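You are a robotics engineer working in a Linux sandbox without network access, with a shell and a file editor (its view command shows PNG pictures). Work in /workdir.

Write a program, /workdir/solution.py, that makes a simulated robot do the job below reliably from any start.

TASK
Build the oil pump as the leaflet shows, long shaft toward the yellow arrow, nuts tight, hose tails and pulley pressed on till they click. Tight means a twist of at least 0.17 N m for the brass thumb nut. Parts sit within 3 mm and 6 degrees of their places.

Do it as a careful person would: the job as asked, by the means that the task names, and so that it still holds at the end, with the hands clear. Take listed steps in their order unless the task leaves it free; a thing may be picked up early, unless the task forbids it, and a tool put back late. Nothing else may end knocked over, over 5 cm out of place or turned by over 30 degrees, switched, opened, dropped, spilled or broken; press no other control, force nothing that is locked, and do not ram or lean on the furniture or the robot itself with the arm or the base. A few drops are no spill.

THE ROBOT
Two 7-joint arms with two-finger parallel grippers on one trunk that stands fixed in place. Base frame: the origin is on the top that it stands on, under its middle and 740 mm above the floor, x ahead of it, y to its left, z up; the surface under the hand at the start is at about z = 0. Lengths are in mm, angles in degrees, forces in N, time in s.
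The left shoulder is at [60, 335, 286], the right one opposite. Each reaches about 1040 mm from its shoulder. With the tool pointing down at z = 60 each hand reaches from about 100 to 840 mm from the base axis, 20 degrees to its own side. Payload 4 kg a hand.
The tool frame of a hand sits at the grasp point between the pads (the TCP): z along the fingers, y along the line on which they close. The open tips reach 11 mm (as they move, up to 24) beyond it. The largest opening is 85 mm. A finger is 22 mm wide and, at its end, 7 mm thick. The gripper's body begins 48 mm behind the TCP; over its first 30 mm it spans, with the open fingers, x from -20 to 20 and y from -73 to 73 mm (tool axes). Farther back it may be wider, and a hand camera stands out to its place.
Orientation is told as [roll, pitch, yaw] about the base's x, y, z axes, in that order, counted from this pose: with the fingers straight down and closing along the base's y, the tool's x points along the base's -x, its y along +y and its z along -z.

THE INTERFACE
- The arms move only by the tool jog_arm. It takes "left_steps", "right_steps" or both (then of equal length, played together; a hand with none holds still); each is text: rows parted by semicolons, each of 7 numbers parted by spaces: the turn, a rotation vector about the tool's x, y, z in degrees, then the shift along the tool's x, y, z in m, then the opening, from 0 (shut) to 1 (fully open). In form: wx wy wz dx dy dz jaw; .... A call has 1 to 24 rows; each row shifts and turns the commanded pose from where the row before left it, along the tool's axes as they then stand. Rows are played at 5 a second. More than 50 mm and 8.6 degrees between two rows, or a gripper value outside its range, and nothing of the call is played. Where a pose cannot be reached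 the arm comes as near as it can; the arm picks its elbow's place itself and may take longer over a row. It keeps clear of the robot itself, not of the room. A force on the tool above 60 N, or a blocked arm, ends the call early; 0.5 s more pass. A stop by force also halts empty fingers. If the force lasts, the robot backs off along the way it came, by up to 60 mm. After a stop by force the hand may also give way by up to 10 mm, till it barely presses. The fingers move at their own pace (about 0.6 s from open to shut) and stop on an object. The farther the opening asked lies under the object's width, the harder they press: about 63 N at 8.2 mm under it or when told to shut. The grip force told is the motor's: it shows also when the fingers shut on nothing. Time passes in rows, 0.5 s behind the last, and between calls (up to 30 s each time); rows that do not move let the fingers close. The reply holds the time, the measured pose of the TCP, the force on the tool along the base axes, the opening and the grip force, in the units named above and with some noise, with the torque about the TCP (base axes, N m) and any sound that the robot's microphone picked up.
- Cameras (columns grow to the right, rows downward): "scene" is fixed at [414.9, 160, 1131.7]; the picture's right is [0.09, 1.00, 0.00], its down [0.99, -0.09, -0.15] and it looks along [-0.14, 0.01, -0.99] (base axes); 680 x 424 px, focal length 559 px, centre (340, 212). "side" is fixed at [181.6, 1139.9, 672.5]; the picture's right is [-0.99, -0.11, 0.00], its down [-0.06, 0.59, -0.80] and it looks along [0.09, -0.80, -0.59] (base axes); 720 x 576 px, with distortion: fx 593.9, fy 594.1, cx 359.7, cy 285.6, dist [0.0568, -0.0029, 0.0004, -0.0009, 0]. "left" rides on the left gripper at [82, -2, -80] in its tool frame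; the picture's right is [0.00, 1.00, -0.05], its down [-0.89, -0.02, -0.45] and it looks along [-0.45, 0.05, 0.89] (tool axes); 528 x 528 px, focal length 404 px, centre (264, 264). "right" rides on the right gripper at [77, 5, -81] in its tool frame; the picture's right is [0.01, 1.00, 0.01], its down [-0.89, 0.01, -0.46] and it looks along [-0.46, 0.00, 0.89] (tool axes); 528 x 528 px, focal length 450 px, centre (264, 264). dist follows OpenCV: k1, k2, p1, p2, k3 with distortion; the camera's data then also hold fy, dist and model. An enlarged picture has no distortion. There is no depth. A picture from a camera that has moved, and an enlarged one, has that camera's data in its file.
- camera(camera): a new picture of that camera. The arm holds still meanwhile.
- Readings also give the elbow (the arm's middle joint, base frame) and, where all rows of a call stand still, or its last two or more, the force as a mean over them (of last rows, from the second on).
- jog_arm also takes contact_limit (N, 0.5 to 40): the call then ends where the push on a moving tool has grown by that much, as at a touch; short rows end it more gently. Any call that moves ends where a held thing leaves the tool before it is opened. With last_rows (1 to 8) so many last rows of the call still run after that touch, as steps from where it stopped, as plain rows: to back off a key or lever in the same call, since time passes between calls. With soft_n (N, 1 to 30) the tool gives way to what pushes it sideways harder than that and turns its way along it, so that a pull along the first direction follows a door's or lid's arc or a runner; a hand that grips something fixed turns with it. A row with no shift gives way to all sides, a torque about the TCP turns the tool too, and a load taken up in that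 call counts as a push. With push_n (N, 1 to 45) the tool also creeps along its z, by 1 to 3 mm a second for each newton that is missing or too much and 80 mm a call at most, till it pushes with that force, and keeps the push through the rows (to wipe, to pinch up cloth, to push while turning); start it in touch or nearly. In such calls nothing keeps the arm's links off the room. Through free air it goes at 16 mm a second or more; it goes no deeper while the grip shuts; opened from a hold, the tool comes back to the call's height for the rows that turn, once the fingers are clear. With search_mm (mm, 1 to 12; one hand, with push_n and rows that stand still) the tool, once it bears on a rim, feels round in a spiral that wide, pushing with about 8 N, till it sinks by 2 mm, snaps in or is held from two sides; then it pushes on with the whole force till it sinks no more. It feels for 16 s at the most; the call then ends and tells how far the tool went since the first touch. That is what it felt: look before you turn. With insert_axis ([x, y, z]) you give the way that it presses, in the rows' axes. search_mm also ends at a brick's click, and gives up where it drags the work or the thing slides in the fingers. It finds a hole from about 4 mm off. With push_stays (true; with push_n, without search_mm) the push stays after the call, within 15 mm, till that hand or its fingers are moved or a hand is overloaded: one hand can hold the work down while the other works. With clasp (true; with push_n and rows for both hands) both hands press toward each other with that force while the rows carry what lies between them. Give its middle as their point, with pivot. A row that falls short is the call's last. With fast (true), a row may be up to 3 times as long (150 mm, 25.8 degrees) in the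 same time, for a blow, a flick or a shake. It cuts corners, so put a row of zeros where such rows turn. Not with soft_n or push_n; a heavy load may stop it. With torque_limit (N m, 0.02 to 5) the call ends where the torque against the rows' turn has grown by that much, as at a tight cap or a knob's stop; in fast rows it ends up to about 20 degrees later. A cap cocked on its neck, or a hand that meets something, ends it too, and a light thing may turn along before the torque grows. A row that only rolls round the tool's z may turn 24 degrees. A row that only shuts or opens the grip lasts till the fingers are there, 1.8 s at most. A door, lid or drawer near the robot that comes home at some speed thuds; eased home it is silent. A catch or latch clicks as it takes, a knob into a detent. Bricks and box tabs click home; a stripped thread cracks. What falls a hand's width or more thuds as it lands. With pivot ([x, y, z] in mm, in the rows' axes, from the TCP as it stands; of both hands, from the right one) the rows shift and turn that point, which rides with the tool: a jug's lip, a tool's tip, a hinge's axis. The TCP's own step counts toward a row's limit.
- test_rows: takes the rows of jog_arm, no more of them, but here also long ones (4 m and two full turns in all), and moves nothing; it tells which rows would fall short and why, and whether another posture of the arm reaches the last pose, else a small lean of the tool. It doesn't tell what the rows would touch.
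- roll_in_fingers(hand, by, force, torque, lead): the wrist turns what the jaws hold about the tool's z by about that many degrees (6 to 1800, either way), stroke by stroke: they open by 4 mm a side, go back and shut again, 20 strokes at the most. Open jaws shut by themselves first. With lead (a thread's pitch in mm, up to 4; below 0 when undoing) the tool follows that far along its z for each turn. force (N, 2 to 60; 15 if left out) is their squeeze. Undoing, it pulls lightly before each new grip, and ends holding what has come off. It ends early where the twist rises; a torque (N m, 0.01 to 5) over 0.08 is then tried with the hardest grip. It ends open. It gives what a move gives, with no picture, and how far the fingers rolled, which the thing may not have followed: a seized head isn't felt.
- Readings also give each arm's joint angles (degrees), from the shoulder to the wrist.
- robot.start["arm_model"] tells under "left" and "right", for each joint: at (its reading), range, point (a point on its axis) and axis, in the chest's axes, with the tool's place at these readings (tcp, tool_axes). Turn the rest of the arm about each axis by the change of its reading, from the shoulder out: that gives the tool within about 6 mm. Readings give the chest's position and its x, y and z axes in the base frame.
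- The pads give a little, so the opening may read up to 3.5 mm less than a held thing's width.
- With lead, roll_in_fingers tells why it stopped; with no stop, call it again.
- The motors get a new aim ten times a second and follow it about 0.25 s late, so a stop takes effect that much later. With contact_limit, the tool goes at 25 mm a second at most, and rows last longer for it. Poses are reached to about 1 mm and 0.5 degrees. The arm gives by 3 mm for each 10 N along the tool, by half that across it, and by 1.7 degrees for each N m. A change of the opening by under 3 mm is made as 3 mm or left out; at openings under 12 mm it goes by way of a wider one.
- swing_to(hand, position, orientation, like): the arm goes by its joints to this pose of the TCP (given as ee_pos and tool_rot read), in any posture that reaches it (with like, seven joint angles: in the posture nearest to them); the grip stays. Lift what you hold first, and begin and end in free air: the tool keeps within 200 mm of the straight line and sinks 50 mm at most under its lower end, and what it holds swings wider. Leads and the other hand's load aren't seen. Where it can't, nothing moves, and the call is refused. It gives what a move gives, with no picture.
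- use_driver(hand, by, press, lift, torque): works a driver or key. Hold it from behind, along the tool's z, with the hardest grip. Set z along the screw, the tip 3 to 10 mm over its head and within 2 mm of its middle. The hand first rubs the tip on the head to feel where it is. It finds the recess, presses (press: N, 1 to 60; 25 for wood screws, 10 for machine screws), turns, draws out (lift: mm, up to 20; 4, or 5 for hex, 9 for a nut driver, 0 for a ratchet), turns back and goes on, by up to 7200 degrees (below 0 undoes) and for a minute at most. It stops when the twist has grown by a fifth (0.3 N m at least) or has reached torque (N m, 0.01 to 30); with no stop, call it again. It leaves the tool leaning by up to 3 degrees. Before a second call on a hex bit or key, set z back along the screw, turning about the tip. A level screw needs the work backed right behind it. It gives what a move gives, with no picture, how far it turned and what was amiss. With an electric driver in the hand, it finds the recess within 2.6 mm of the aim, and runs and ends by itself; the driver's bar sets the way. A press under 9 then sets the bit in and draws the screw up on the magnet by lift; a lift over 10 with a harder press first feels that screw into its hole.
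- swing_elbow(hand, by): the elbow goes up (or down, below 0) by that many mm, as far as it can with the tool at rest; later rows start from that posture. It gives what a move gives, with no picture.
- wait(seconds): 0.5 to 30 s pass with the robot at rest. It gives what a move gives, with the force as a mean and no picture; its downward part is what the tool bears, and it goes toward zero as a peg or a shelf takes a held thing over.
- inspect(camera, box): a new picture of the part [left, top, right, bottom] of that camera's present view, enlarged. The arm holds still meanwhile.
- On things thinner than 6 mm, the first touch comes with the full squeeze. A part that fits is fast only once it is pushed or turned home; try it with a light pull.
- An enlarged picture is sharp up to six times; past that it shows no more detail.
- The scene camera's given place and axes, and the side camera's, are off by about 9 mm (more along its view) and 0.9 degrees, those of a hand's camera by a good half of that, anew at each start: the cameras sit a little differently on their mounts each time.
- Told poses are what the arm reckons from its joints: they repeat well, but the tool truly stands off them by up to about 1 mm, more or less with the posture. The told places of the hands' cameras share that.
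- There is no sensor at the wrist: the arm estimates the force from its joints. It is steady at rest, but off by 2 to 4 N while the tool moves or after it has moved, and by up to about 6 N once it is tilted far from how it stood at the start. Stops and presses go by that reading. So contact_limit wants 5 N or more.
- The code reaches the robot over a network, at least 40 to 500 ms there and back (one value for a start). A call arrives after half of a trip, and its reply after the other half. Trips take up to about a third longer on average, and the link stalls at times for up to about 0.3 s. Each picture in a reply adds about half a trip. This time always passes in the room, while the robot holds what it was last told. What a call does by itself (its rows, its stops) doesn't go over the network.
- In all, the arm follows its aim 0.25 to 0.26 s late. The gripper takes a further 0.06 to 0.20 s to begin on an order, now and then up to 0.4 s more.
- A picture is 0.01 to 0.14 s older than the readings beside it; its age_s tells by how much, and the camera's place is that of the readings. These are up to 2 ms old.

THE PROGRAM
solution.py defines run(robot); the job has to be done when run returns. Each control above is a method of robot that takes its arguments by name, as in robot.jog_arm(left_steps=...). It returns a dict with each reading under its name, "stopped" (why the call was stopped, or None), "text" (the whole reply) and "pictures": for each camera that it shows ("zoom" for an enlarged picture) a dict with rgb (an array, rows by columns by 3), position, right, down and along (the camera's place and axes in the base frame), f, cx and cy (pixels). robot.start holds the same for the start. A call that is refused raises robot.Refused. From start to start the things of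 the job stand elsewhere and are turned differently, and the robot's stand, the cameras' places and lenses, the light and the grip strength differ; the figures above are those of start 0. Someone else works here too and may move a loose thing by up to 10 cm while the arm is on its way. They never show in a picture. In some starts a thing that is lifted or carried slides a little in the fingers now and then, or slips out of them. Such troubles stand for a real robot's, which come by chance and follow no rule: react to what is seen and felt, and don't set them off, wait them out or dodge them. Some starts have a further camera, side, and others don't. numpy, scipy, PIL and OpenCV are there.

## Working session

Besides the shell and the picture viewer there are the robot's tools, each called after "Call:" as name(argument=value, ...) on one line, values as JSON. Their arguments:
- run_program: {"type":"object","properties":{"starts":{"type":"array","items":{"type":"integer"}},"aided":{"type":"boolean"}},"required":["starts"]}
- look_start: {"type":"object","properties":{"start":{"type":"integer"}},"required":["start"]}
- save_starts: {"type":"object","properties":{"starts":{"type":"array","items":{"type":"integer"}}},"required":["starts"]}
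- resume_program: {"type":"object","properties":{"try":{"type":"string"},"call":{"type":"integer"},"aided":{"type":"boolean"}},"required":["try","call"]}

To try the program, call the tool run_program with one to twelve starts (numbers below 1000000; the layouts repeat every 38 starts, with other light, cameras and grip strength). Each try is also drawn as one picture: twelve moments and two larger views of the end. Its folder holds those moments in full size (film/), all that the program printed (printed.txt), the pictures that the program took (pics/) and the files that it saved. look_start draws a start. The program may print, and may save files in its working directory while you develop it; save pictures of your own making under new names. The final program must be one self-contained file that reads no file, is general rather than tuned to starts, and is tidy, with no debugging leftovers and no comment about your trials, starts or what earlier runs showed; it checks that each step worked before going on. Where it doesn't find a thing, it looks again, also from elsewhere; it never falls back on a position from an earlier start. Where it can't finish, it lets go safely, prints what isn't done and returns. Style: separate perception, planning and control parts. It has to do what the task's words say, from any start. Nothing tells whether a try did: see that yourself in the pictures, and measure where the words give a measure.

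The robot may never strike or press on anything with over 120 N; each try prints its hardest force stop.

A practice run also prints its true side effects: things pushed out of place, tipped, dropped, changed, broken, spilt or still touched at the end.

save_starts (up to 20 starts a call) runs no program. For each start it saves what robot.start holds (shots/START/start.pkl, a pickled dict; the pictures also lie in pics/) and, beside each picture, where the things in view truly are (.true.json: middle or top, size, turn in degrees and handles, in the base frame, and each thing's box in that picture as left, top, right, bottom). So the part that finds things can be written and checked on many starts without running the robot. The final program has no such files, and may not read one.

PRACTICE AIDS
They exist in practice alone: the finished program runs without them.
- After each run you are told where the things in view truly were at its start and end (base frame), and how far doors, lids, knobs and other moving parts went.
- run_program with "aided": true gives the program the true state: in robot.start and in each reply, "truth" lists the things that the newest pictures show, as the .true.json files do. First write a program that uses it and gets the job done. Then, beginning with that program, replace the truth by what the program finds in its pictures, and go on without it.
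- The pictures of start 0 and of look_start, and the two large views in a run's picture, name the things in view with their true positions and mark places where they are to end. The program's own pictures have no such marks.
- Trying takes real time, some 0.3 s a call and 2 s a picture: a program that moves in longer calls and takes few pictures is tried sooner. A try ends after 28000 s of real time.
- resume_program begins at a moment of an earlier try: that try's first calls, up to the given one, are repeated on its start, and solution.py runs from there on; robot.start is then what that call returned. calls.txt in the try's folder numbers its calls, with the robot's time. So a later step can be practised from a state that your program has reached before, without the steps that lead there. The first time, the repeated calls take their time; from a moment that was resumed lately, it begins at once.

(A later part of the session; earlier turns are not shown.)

```bash
cd /workdir && wc -l src/*.py
```

```text
   114 src/00_head.py
   170 src/10_shape.py
   276 src/15_parts.py
   174 src/20_view.py
    88 src/22_bench.py
   143 src/25_fit.py
   165 src/28_measure.py
   168 src/30_detect.py
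   102 src/40_kin.py
    72 src/45_path.py
   434 src/50_plan.py
   216 src/60_arm.py
   150 src/70_cell.py
   369 src/80_job.py
  2641 total
```

```bash
cd /workdir && cat src/00_head.py src/10_shape.py src/15_parts.py src/20_view.py
```

```text
"""Builds the gear oil pump of the leaflet with two arms.

Units are millimetres, degrees and newtons.  A pose is a 4 x 4 matrix.
Layout of the file: geometry, part models, perception, planning, control, the job.
"""
import contextlib
import copy
import functools
import itertools
from dataclasses import dataclass

import cv2
import numpy as np
from scipy import ndimage
from scipy.optimize import least_squares
from scipy.spatial.transform import Rotation

# ======================================================================================
# Geometry
# ======================================================================================

X, Y, Z = np.eye(3)
HANDS = ("left", "right")
TOOL_DOWN = np.diag([-1.0, 1.0, -1.0])


def rating(option):
    """The cost or merit at the head of a tuple."""
    return option[0]


def unit(v):
    v = np.asarray(v, float)
    return v / np.maximum(np.linalg.norm(v, axis=-1, keepdims=True), 1e-12)


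def wrap(angle, period=360.0):
    return (angle + period / 2) % period - period / 2


def heading(v):
    return np.degrees(np.arctan2(v[1], v[0]))


def level(angle):
    """The level unit vector(s) with this heading."""
    a = np.radians(angle)
    return np.stack([np.cos(a), np.sin(a), np.zeros_like(a)], axis=-1)


def angle_between(a, b):
    return np.degrees(np.arccos(np.clip(unit(a) @ unit(b), -1, 1)))


def turn(axis, angle=None):
    """Rotation matrix about an axis, or of a rotation vector given in degrees."""
    vector = np.asarray(axis, float) if angle is None else unit(axis) * angle
    return cv2.Rodrigues(np.radians(vector))[0]


def turn_vector(rotation):
    return Rotation.from_matrix(rotation).as_rotvec(degrees=True)


def turn_onto(a, b):
    """The shortest rotation that takes direction a to direction b."""
    axis = np.cross(a, b)
    if np.linalg.norm(axis) < 1e-9:
        axis = np.cross(a, X if abs(a[0]) < 0.9 else Y)
    return turn(axis, angle_between(a, b))


def pose(position=(0, 0, 0), rotation=None):
    result = np.eye(4)
    result[:3, 3] = position
    if rotation is not None:
        result[:3, :3] = rotation
    return result


def inverse(frame):
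    rotation = frame[:3, :3].T
    return pose(-rotation @ frame[:3, 3], rotation)


def apply(frame, points):
    return np.asarray(points, float) @ frame[:3, :3].T + frame[:3, 3]


def shifted(frame, offset):
    return pose(frame[:3, 3] + offset, frame[:3, :3])


def spun(tool, centre, angle):
    """A pose turned about the vertical through a point."""
    return pose(centre, turn(Z * angle)) @ shifted(tool, -centre)


def nudge(change):
    """The pose for three shifts and a rotation vector."""
    return pose(change[:3], turn(change[3:6]))


def gap(a, b):
    """Distance and angle between two poses."""
    cosine = (np.trace(a[:3, :3].T @ b[:3, :3]) - 1) / 2
    return np.linalg.norm(a[:3, 3] - b[:3, 3]), np.degrees(np.arccos(np.clip(cosine, -1, 1)))


def blend(a, b, share):
    rotation = a[:3, :3] @ turn(turn_vector(a[:3, :3].T @ b[:3, :3]) * share)
    return pose(a[:3, 3] + share * (b[:3, 3] - a[:3, 3]), rotation)


# ======================================================================================
# Models: convex solids and the edges that a camera sees on them
# ======================================================================================

def circle(radius, z, at=(0, 0), count=None):
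    count = count or int(np.clip(4 * radius, 16, 48))
    return level(np.arange(count) * 360 / count) * radius + (*at, z)


def rectangle(half_x, half_y, z, rounding=0.0):
    """Corners of a level rectangle, anticlockwise."""
    arc = np.linspace(0, 90, 5) if rounding else np.zeros(1)
    return np.vstack([level(90 * k + arc) * rounding + (sx * (half_x - rounding), sy * (half_y - rounding), z)
                      for k, (sx, sy) in enumerate(((1, 1), (-1, 1), (-1, -1), (1, -1)))])


class Shape:
    """A rigid thing in its own frame, at nominal size."""

    def __init__(self, spacing=1.5):
        self.spacing = spacing
        self.edges = np.zeros((0, 6))     # point and tangent
        self.cones = np.zeros((0, 5))     # axis x and y, height, radius, slope: round faces, for their outlines
        self.planes = np.zeros((0, 4))    # outward normal and offset, solid by solid
        self.firsts = []                  # each solid's first plane
        self.skin = np.zeros((0, 3))      # the solids' corners
        self.rims = []                    # each solid's first corner

    def ring(self, radius, z, at=(0, 0), keep=None):
        points = circle(radius, z, at)
        rows = np.hstack([points, unit(np.cross(Z, points - (*at, z)))])
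        self.edges = np.vstack([self.edges, rows if keep is None else rows[keep(points)]])

    def line(self, *corners):
        for a, b in itertools.pairwise(np.array(corners, float)):
            count = max(1, round(np.linalg.norm(b - a) / self.spacing))
            points = a + np.outer((np.arange(count) + 0.5) / count, b - a)
            self.edges = np.vstack([self.edges, np.hstack([points, np.tile(unit(b - a), (count, 1))])])

    def loop(self, corners):
        self.line(*corners, corners[0])

    def solid(self, lower, upper):
        """A convex solid between two level, anticlockwise polygons with parallel sides."""
        normals = unit(np.cross(np.roll(lower, -1, 0) - lower, upper - lower))
        sides = np.column_stack([normals, (normals * lower).sum(1)])
        self.firsts.append(len(self.planes))
        self.rims.append(len(self.skin))
        self.planes = np.vstack([self.planes, sides, (0, 0, -1, -lower[0, 2]), (0, 0, 1, upper[0, 2])])
        self.skin = np.vstack([self.skin, lower, upper])

    def prism(self, corners, top):
        self.solid(corners, corners * (1, 1, 0) + Z * top)

    def revolve(self, profile, at=(0, 0), rings=True):
        """A turned body, from (radius, height) pairs in rising order."""
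        for radius, z in profile if rings else ():
            self.ring(radius, z, at)
        for (r0, z0), (r1, z1) in itertools.pairwise(profile):
            if z1 > z0:
                self.solid(circle(r0, z0, at, 16), circle(r1, z1, at, 16))
                count = max(1, round((z1 - z0) / self.spacing))
                rows = [(*at, z0 + t * (z1 - z0), r0 + t * (r1 - r0), (r1 - r0) / (z1 - z0))
                        for t in (np.arange(count) + 0.5) / count]
                self.cones = np.vstack([self.cones, rows])

    def include(self, other, frame):
        """Adds another shape, standing upright at this pose."""
        rotation = frame[:3, :3].T
        normals = other.planes[:, :3] @ rotation
        self.firsts += [len(self.planes) + first for first in other.firsts]
        self.rims += [len(self.skin) + first for first in other.rims]
        self.planes = np.vstack([self.planes, np.column_stack([normals, other.planes[:, 3] + normals @ frame[:3, 3]])])
        self.edges = np.vstack([self.edges,
                                np.hstack([apply(frame, other.edges[:, :3]), other.edges[:, 3:] @ rotation])])
        self.cones = np.vstack([self.cones, np.hstack([apply(frame, other.cones[:, :3]), other.cones[:, 3:]])])
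        self.skin = np.vstack([self.skin, apply(frame, other.skin)])

    def outline(self, eye):
        """Rows of point and tangent: the edges and the round faces' outlines that show from the eye."""
        rows = [self.edges]
        centre, radius, slope = self.cones[:, :3], self.cones[:, 3], self.cones[:, 4]
        sight = eye - centre
        cosine = (radius + slope * sight[:, 2]) / np.maximum(np.hypot(sight[:, 0], sight[:, 1]), 1e-6)
        for side in (-1, 1):
            outward = level(heading(sight.T) + side * np.degrees(np.arccos(np.clip(cosine, -1, 1))))
            grazing = np.hstack([centre + outward * radius[:, None], unit(Z + outward * slope[:, None])])
            rows.append(grazing[abs(cosine) < 0.95])
        rows = np.vstack(rows)
        return rows[~self.hides(rows[:, :3], eye)]

    def hides(self, points, eye, grow=-0.08):
        """Which points have one of the solids, grown by so much, between them and the eye."""
        normals = self.planes[:, :3].T.astype(np.float32)
        room = (self.planes[:, 3] + grow).astype(np.float32) - points.astype(np.float32) @ normals
        speed = (eye - points).astype(np.float32) @ normals + np.float32(1e-9)
        crossing = room / speed
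        enter = np.maximum.reduceat(np.where(speed < 0, crossing, 0), self.firsts, axis=1)
        leave = np.minimum.reduceat(np.where(speed > 0, crossing, 1), self.firsts, axis=1)
        return (enter < leave).any(1)

    def distance(self, points):
        """A lower bound of each point's distance from the solids; negative inside."""
        beyond = points @ self.planes[:, :3].T - self.planes[:, 3]
        return np.maximum.reduceat(beyond, self.firsts, axis=1).min(1)

    def surface(self):
        """Points spread over the rims and edges, one to a cell of 3 mm."""
        points = np.vstack([self.skin, self.edges[:, :3]])
        return points[np.unique(np.rint(points / 3), axis=0, return_index=True)[1]]

    def middle(self):
        return (self.skin.min(0) + self.skin.max(0)) / 2

    def reach(self):
        return np.linalg.norm(self.skin - self.middle, axis=1).max()


@dataclass(eq=False)
class Body:
    """A shape somewhere in the world."""
    kind: str
    pose: np.ndarray
    scale: float = 1.0
    score: float = 0.0
    shape: Shape = None
    lead: float = 0.0         # how much better it suits the pictures than a thing of another kind

    def __post_init__(self):
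        self.shape = self.shape or SHAPES[self.kind]

    def at(self, new_pose):
        return Body(self.kind, new_pose, self.scale, self.score, self.shape)

    def world(self, points):
        return apply(self.pose, np.asarray(points, float) * self.scale)

    def local(self, points):
        return (np.asarray(points, float) - self.pose[:3, 3]) @ self.pose[:3, :3] / self.scale

    @property
    def middle(self):
        return self.world(self.shape.middle)

    @property
    def axis(self):
        return self.pose[:3, 2]

    @property
    def reach(self):
        return self.shape.reach * self.scale

    @property
    def skin(self):
        return self.world(self.shape.skin)

    def distance(self, points):
        return self.shape.distance(self.local(points)) * self.scale

    def clearance(self, other):
        return min(self.distance(other.world(other.shape.surface)).min(),
                   other.distance(self.world(self.shape.surface)).min())

    def hides(self, points, eye, grow=-0.08):
        return self.shape.hides(self.local(points), self.local(eye), grow)


# The pump's frame: origin in the middle of the base's top face, x toward the yellow arrow.
# A loose part's frame: origin in the middle of its underside, z up as it sits in the pump.
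SHAFTS = ((18, 0), (-18, 0))
DOWELS = ((52, 0), (-52, 0))
STUDS = ((50, 34), (-50, -34), (50, -34), (-50, 34))
PORTS = ((0, 32), (0, -32))
BASE_HEIGHT, PLATE_HEIGHT, STUD_TOP = 33.0, 6.0, 41.0
CASE_TOP, COVER_TOP, PORT_TOP = 20.0, 30.0, 33.0
GEARS, TOOTH_PITCH = ("long gear", "short gear"), 36.0
BLOCK_HEIGHT, BLOCK_SOCKET = 18.0, 13.0


def arrow_shape():
    shape, plate = Shape(4.0), PLATE_HEIGHT - BASE_HEIGHT
    corners = np.array([(67.6, 0, plate), (98.7, -18.5, plate), (98.7, 18.5, plate)])
    shape.prism(corners, plate + 1.8)
    shape.loop(corners + 1.8 * Z)
    return shape


def bolts_shape():
    """The base's studs, and the bolts that hold its plate down."""
    shape, plate = Shape(4.0), PLATE_HEIGHT - BASE_HEIGHT
    for at in STUDS:
        shape.revolve([(3, 0), (3, STUD_TOP - 1)], at, rings=False)
        shape.ring(2, STUD_TOP, at)
        bolt = np.sign(at) * (90, 43)
        shape.ring(8.55, plate + 2.8, bolt)
        shape.prism(circle(8.5, plate, bolt, 12), plate + 2.8)
        shape.prism(circle(6, plate, bolt, 12), plate + 7)
    return shape


def base_shape():
    shape, plate = Shape(4.0), PLATE_HEIGHT - BASE_HEIGHT
    shape.prism(rectangle(105, 58, -BASE_HEIGHT), plate)
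    shape.loop(rectangle(105, 58, plate))
    shape.prism(rectangle(61, 45, plate, 8), 0)
    shape.loop(rectangle(61.1, 45.1, 0, 8))
    for radius, places in ((10.15, SHAFTS), (5.05, DOWELS)):
        for at in places:
            shape.ring(radius, 0, at)
    shape.include(arrow_shape(), pose())
    shape.include(bolts_shape(), pose())
    return shape


def block_shape():
    shape = Shape(5.0)
    shape.prism(rectangle(115, 52, 0), BLOCK_HEIGHT)
    shape.loop(rectangle(115, 52, BLOCK_HEIGHT))
    shape.loop(rectangle(115, 52, 0))
    return shape


def turned_shape(profile, bore=None):
    shape = Shape()
    shape.revolve(profile)
    for _, z in (profile[0], profile[-1]) if bore else ():
        shape.ring(bore, z)
    return shape


def gear_shape(upper_shaft):
    shape, bottom, top = Shape(), 13.0, 32.85
    shape.revolve([(4.8, 0), (6, 1.2), (6, bottom)])
    shape.revolve([(13.6, bottom), (13.6, top)], rings=False)
    shape.revolve([(6, top)] + upper_shaft)
    face = np.array([(13.5, -1.58, 0), (17, -1.97, 0), (19.2, -1.32, 0), (21.14, 0, 0)])
    flank = np.array([(13.2, -2.33, 0), (17, -2.72, 0), (19.4, -2.07, 0), (21.6, -0.7, 0)])
    face, flank = np.vstack([face, face[-2::-1] * (1, -1, 1)]), np.vstack([flank, flank[::-1] * (1, -1, 1)])
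    for z in (bottom, top):
        shape.ring(13.6, z, keep=lambda p: abs(wrap(heading(p.T), TOOTH_PITCH)) > 10)
    for angle in np.arange(0, 360, TOOTH_PITCH):
        spin = turn(Z, angle).T
        shape.prism(flank @ spin + Z * (bottom + 1), top - 1)
        for z in (bottom, top):
            shape.line(*(face @ spin + Z * z))
        for corner in flank[3:5] @ spin:
            shape.line(corner + Z * (bottom + 1), corner + Z * (top - 1))
    return shape


def flange_shape(height):
    """The outline and the holes that the case and the cover share."""
    shape = Shape(4.0)
    shape.prism(rectangle(61, 45, 0, 8), height)
    for z in (0, height):
        shape.loop(rectangle(61, 45, z, 8))
        for radius, places in ((3.65, STUDS), (5.2, DOWELS)):
            for at in places:
                shape.ring(radius, z, at)
    return shape


def case_shape():
    shape = flange_shape(CASE_TOP)
    slot = np.array([(7.1, 21, 0), (7.1, 35.3, 0), (2.9, 39.2, 0), (-2.9, 39.2, 0), (-7.1, 35.3, 0), (-7.1, 21, 0)])
    for z, side in itertools.product((0, CASE_TOP), (1, -1)):
        shape.ring(22.75, z, (18 * side, 0), keep=lambda p: p[:, 0] * side > 7.5)
        shape.line(*(slot * side + Z * z))
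    return shape


def cover_shape():
    shape = flange_shape(10)
    for at in SHAFTS:
        shape.revolve([(12.9, 10), (12.9, 25), (12.1, 25.8)], at)
        shape.ring(6.4, 0, at)
    shape.ring(6.4, 25.8, SHAFTS[0])
    for at in PORTS:
        shape.revolve([(10.4, 10), (10.4, 12.6)], at)
        shape.ring(6.4, 13, at)
< truncated lines 398-411 >
...ing(3.95, 42.4)
    return shape


SHAPES = {
    "base": base_shape(),
    "arrow": arrow_shape(),
    "bolts": bolts_shape(),
    "block": block_shape(),
    "bush": turned_shape([(9.2, 0), (10, 0.8), (10, 13.1), (9.2, 13.9)], bore=7.0),
    "dowel": turned_shape([(3.7, 0), (5, 1.3), (5, 40.7), (3.7, 42)]),
    "case": case_shape(),
    "long gear": gear_shape([(6, 73.45), (5.55, 73.9), (4, 73.9), (4, 84.9), (2.9, 86)]),
    "short gear": gear_shape([(6, 44.7), (4.8, 45.9)]),
    "cover": cover_shape(),
    "nut": turned_shape([(7.25, 0), (7.8, 0.55), (7.8, 9.7), (12.5, 9.7), (12.5, 20.05), (11.65, 20.9)], bore=4.1),
    "hose tail": tail_shape(),
    "pulley": turned_shape([(24, 0), (24, 3), (17.5, 7), (17.5, 9), (24, 13), (24, 16)], bore=4.2),
}


@dataclass(frozen=True)
class Pinch:
    """A place to grip, in the part's frame.  The fingers stay above `floor`."""
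    point: tuple
    width: float
    floor: float
    across: tuple = None      # the closing direction; None on a round part
    most_tilt: float = 60.0
    shoulder: float = 0.0     # radius of what sticks out under the floor
    surcharge: float = 0.0


@dataclass(frozen=True)
class Part:
    name: str
    period: float             # turn about its axis after which it is the same; 0 if round
    reversible: bool          # the same upside down
    pinches: tuple
    places: tuple             # where it goes in the pump
    home: float               # height of its underside when it is seated
    mouth: float              # and when it first meets what guides it
    crowns: tuple             # points on its top to press on, in its own frame
    fit: str                  # "loose", "tight", "snap" or "thread"

    @property
    def release(self):
        """The height down to which the fingers can take it."""
        return max(self.home, 1 - self.pinches[0].floor)


CASE_WALLS = tuple([Pinch((x, y, 12), 25.1, 4, (0, 1, 0), 15) for x in (18, -18) for y in (32.45, -32.45)]
                   + [Pinch((x, 0, 12), 23.1, 4, (1, 0, 0), 15) for x in (49.45, -49.45)])

# In the leaflet's order.
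PARTS = {
    "bush": Part("bronze bush", 0, True, (Pinch((0, 0, 11.5), 20, 7), Pinch((0, 0, 9), 20, 1.5, surcharge=90)),
                 SHAFTS, -13.9, 0, ((0, 0, 13.9),), "tight"),
    "dowel": Part("dowel pin", 0, True, (Pinch((0, 0, 34), 10, 16),),
                  DOWELS, -14, 0, ((0, 0, 42),), "tight"),
    "case": Part("gear case", 180, True, CASE_WALLS,
                 ((0, 0),), 0, STUD_TOP, ((20, 32, 20), (-20, -32, 20)), "loose"),
    "long gear": Part("long shaft gear", TOOTH_PITCH, False,
                      (Pinch((0, 0, 48), 12, 37, shoulder=22), Pinch((0, 0, 64), 12, 37, shoulder=22, surcharge=10)),
                      SHAFTS[:1], -13, CASE_TOP - 13, ((0, 0, 86),), "loose"),
    "short gear": Part("short shaft gear", TOOTH_PITCH, True, (Pinch((0, 0, 41), 12, 34.5, shoulder=22),),
                       SHAFTS[1:], -13, CASE_TOP - 13, ((0, 0, 45.9),), "loose"),
    "cover": Part("pump cover", 360, False,
                  (Pinch((0, 0, 19), 61.8, 12, (1, 0, 0), 45, 45), Pinch((-18, 0, 20), 25.8, 14, (0, 1, 0), 30, 60, 40)),
                  ((0, 0),), CASE_TOP, 73, ((-18, 0, 25.8),), "loose"),
    "nut": Part("brass thumb nut", 0, False, (Pinch((0, 0, 16), 25, 9),),
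                STUDS, COVER_TOP, STUD_TOP, ((0, 0, 20.9),), "thread"),
    "hose tail": Part("hose tail", 60, False,
                      (Pinch((0, 0, 34), 12.9, 21, shoulder=10),
                       Pinch((0, 0, 15.5), 18.5, -np.inf, most_tilt=40, surcharge=30),
                       Pinch((0, 0, 3.5), 18.5, -np.inf, most_tilt=10, surcharge=60)),
                      PORTS, PORT_TOP - 11, PORT_TOP, ((0, 0, 42.4),), "snap"),
    "pulley": Part("belt pulley", 0, True, (Pinch((0, 0, 8), 48, 1),),
                   SHAFTS[:1], 61, 73, ((0, 0, 16),), "snap"),
}

# The tilts at which things come to rest.
USUAL_TILTS = dict.fromkeys(["block", *PARTS], (0,)) | {"hose tail": (96,)}
ODD_TILTS = {"bush": (90,), "dowel": (90,), "long gear": (40, 90, 108), "short gear": (40, 90), "cover": (180,),
             "nut": (63, 90, 180), "hose tail": (0, 72), "pulley": (90,)}

WIDEST = 85.0
PAD_HALF, PAD_CORNER = 11.0, 4.0


def fingertip(opening):
    """How far the fingertips reach beyond the TCP: they swing on parallel links."""
    return np.sqrt(57.15 ** 2 - (opening / 2 - 4.9) ** 2) - 32


@functools.cache
def gripper_shape(opening, whole):
    """The fingers and their links in the tool frame; the whole hand has its body and cameras too."""
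    shape, tip, inner = Shape(6.0), fingertip(opening), opening / 2
    boxes = []
    if whole:
        shape.solid(rectangle(20, max(66, inner + 34), tip - 86), rectangle(20, inner + 34, tip - 50))
        shape.loop(rectangle(20, inner + 34, tip - 50))
        boxes = [(0, 0, 20, max(66, inner + 34), -95, tip - 86), (0, 0, 42, 42, -200, -80), (-44, 0, 12, 17, -126, -82),
                 (82, 0, 22, 21, -120, -74), (40, 0, 40, 45, -180, -130)]
    for side in (1, -1):
        for half, thick, low, high in ((PAD_HALF, 7, 0, 6.5), (PAD_HALF, 13.5, 6.5, 40), (14, 32, 40, 60)):
            boxes.append((0, side * (inner + thick / 2), half, thick / 2, tip - high, tip - low))
    for x, y, half_x, half_y, back, front in boxes:
        shape.prism(rectangle(half_x, half_y, back) + (x, y, 0), front)
        shape.loop(rectangle(half_x, half_y, front) + (x, y, 0))
    return shape


def gripper(tool, opening, whole=True):
    return Body("gripper", tool, shape=gripper_shape(round(opening), whole))


def pads_shape(opening):
    """The edges of the finger pads that a hand's own camera sees."""
    shape, tip = Shape(0.7), fingertip(opening)
    for side in (1, -1):
        face, rubber, back = side * (opening / 2 + np.array([0, 1.55, 6.6]))
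        shape.prism(rectangle(PAD_HALF, 3.3, tip - 38) + Y * (face + back) / 2, tip - PAD_CORNER)
        for x, y in ((PAD_HALF, face), (PAD_HALF, rubber), (PAD_HALF, back), (-PAD_HALF, face)):
            shape.line((x, y, tip - 34), (x, y, tip - 5))
        shape.line((10.28, face, tip - 1.71), (10.28, back, tip - 1.71))
        shape.line((PAD_HALF, back, tip - 38), (PAD_HALF, face, tip - 38), (-PAD_HALF, face, tip - 38))
    return shape


def mast():
    """The foot and the pole of the robot's camera mast."""
    foot, pole = Shape(), Shape(10.0)
    foot.revolve([(54, -12), (54, 6), (49, 6), (49, 55), (35, 62), (35, 84)])
    foot.prism(rectangle(96, 26, 84) - 28 * X, 110)
    foot.loop(rectangle(96, 26, 110) - 28 * X)
    pole.solid(circle(20, 110, (-12, 0), 8), circle(20, 850, (-160, 0), 8))
    pole.line((8, 0, 110), (-140, 0, 850))
    return [Body("robot", pose(), shape=shape) for shape in (foot, pole)]


def column(shoulder):
    """The part of an arm that stands still."""
    shape = Shape()
    shape.prism(rectangle(52, 52, -12), 3)
    shape.revolve([(48, 3), (48, 60), (48, 120), (50, 180), (62, 240), (62, 335)])
    return Body("robot", pose(shoulder * (1, 1, 0)), shape=shape)


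# ======================================================================================
# Perception
# ======================================================================================

class View:
    """A picture with its camera.  `told` is the reported camera pose, `pose` the corrected one."""

    def __init__(self, picture, correction=None):
        self.rgb = np.ascontiguousarray(picture["rgb"], np.uint8)
        self.f = float(picture["f"])
        self.centre = np.array([picture["cx"], picture["cy"]], float) - 0.5
        self.radial = float(picture["dist"][0]) if picture.get("dist") is not None else 0.0
        u, _, vt = np.linalg.svd(np.column_stack([picture[k] for k in ("right", "down", "along")]))
        self.told = pose(picture["position"], u @ vt)
        self.pose = self.told if correction is None else self.told @ correction
        self.usable = np.ones(self.rgb.shape[:2], bool)
        self._smooth = {}

    @property
    def eye(self):
        return self.pose[:3, 3]

    def seen_from(self, camera):
        """The same picture with another camera pose."""
        other = copy.copy(self)
        other.pose = camera
        return other

    def marked(self, mask):
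        """The same view with a mask's outline made plain."""
        other = copy.copy(self)
        other.rgb, other._smooth = self.rgb.copy(), {}
        other.rgb[mask, 2] = 255
        return other

    def project(self, points):
        local = (np.asarray(points, float) - self.eye) @ self.pose[:3, :3]
        flat = local[..., :2] / np.maximum(local[..., 2:], 1.0)
        if self.radial:
            flat = flat * (1 + self.radial * np.minimum((flat ** 2).sum(-1, keepdims=True), 1.0))
        return self.centre + self.f * flat

    def rays(self, pixels):
        flat = (np.asarray(pixels, float) - self.centre) / self.f
        return np.concatenate([flat, np.ones_like(flat[..., :1])], -1) @ self.pose[:3, :3].T

    def pixels(self, step=1):
        rows, columns = self.usable.shape
        return np.stack(np.meshgrid(np.arange(0, columns, step), np.arange(0, rows, step)), -1)

    def at_height(self, pixels, z):
        """The points at height z that these pixels show."""
        rays = self.rays(pixels)
        return self.eye + rays * (z - self.eye[2]) / np.minimum(rays[..., 2:], -1e-3)

    def pixels_per_mm(self, point):
        return self.f / max((np.asarray(point) - self.eye) @ self.pose[:3, 2], 1.0)

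    def shows(self, pixels, margin=1):
        """Which pixels lie inside the picture and are not covered by the robot."""
        rows, columns = self.usable.shape
        u, v = pixels[..., 0], pixels[..., 1]
        inside = (u >= margin) & (v >= margin) & (u <= columns - 1 - margin) & (v <= rows - 1 - margin)
        return inside & self.usable[np.clip(v + 0.5, 0, rows - 1).astype(int),
                                    np.clip(u + 0.5, 0, columns - 1).astype(int)]

    def cover(self, bodies, margin=0.0):
        """The mask of the pixels that these bodies, grown by a margin in mm, cover."""
        mask = np.zeros(self.usable.shape, np.uint8)
        for body in bodies:
            pixels = np.clip(self.project(body.skin), -2e4, 2e4)
            stroke = round(2 * margin * min(self.pixels_per_mm(body.middle), 40))
            for corners in np.split(np.rint(pixels).astype(np.int32), body.shape.rims[1:]):
                hull = cv2.convexHull(corners)
                cv2.fillConvexPoly(mask, hull, 1)
                if stroke:
                    cv2.polylines(mask, [hull], True, 1, stroke)
        return mask.astype(bool)

    def hide_spheres(self, centres, radii):
        mask = np.ones(self.usable.shape, np.uint8)
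        for centre, radius in zip(centres, radii):
            if (centre - self.eye) @ self.pose[:3, 2] > 2 * radius:
                pixel = np.rint(self.project(centre)).astype(int).tolist()
                cv2.circle(mask, pixel, int(radius * self.pixels_per_mm(centre)), 0, -1)
        self.usable = self.usable & mask.astype(bool)

    def smooth(self, sigma):
        """The blurred picture on a square-root scale, which evens out edges in light and shade."""
        if sigma not in self._smooth:
            self._smooth[sigma] = cv2.GaussianBlur(16 * np.sqrt(self.rgb.astype(np.float32) + 8), (0, 0), sigma)
        return self._smooth[sigma]


def sample(image, pixels):
    """Interpolated values of an image at an array of pixels, shaped (rows, columns, 2)."""
    return cv2.remap(image, pixels.astype(np.float32), None, cv2.INTER_LINEAR, borderMode=cv2.BORDER_REPLICATE)


def stitched(wide, tiles):
    """A wide view at twice its size, sharpened with enlarged views from the same place."""
    view = copy.copy(wide)
    view.rgb = cv2.resize(wide.rgb, None, fx=2, fy=2, interpolation=cv2.INTER_CUBIC)
    view.f, view.centre = 2 * wide.f, 2 * wide.centre + 0.5
    view.usable, view._smooth = np.ones(view.rgb.shape[:2], bool), {}
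    far = view.eye + 1e4 * view.rays(view.pixels())
    total, weights = 0.01 * view.rgb.astype(np.float32), 0.01
    for tile in tiles:
        pixels = tile.project(far)
        weight = np.clip(np.minimum(pixels, np.array(tile.usable.shape[::-1]) - 1 - pixels).min(-1) / 12, 0, 1)
        patch = sample(tile.rgb, pixels)
        exposure = view.rgb[weight > 0].mean(0) / patch[weight > 0].mean(0)
        total, weights = total + patch * exposure * weight[..., None], weights + weight[..., None]
    view.rgb = np.clip(np.rint(total / weights), 0, 255).astype(np.uint8)
    return view


class Grid:
    """Square cells over the part of the base plane that the arms can reach."""

    def __init__(self, cell):
        self.cell = cell
        self.corner = np.array([-250.0, -1100.0])
        x, y = np.arange(-250, 1200, cell), np.arange(-1100, 1100, cell)
        self.xy = np.stack(np.meshgrid(x, y, indexing="ij"), -1).astype(float)
        self.shape = self.xy.shape[:2]

    def points(self, z):
        return np.concatenate([self.xy, np.full(self.shape + (1,), float(z))], -1)

    def index(self, points):
        cells = np.rint((np.asarray(points)[..., :2] - self.corner) / self.cell).astype(int)
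        return np.clip(cells[..., 0], 0, self.shape[0] - 1), np.clip(cells[..., 1], 0, self.shape[1] - 1)


def is_green(rgb):
    r, g, b = np.moveaxis(np.asarray(rgb, np.float32), -1, 0)
    return (g > 1.18 * r + 4) & (g > 0.92 * b)


def is_yellow(rgb):
    r, g, b = np.moveaxis(np.asarray(rgb, np.float32), -1, 0)
    return (r > 100) & (r > 0.9 * g) & (g > 0.62 * r) & (b < 0.56 * g)


def spot_pump(views):
    """Rough (score, x, y, heading) of the green base on its black plate with the yellow arrow."""
    grid = Grid(5.0)
    evidence = np.zeros(grid.shape + (3,), np.float32)
    for view in views:
        value = view.rgb.max(-1)
        dark = (value < 0.45 * np.median(value)) & (np.ptp(view.rgb, axis=-1) < 22)
        layers = ((is_green(view.rgb), 25), (dark, 2), (is_yellow(view.rgb), 2))
        for k, (mask, z) in enumerate(layers):
            pixels = view.project(grid.points(z))
            seen = sample(mask.astype(np.float32), pixels) * view.shows(pixels)
            evidence[..., k] = np.maximum(evidence[..., k], seen)
    span = np.arange(-26, 27) * grid.cell
    dx, dy = np.meshgrid(span, span, indexing="ij")
    best = (0.0, 0.0, 0.0, 0.0)
    for yaw in range(0, 360, 10):
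        c, s, _ = level(yaw)
        u, v = dx * c + dy * s, dy * c - dx * s
        block = (abs(u) < 58) & (abs(v) < 43)
        plate = (abs(u) < 100) & (abs(v) < 55) & (abs(u) > 62)
        arrow = np.hypot(u - 85, v) < 18
        score = np.ones(grid.shape, np.float32)
        for k, kernel in enumerate((block, plate & ~arrow, arrow)):
            score *= cv2.filter2D(evidence[..., k], -1, (kernel / kernel.sum()).astype(np.float32))
        cell = np.unravel_index(score.argmax(), score.shape)
        best = max(best, (float(score[cell]), *grid.xy[cell], float(yaw)))
    return best
```

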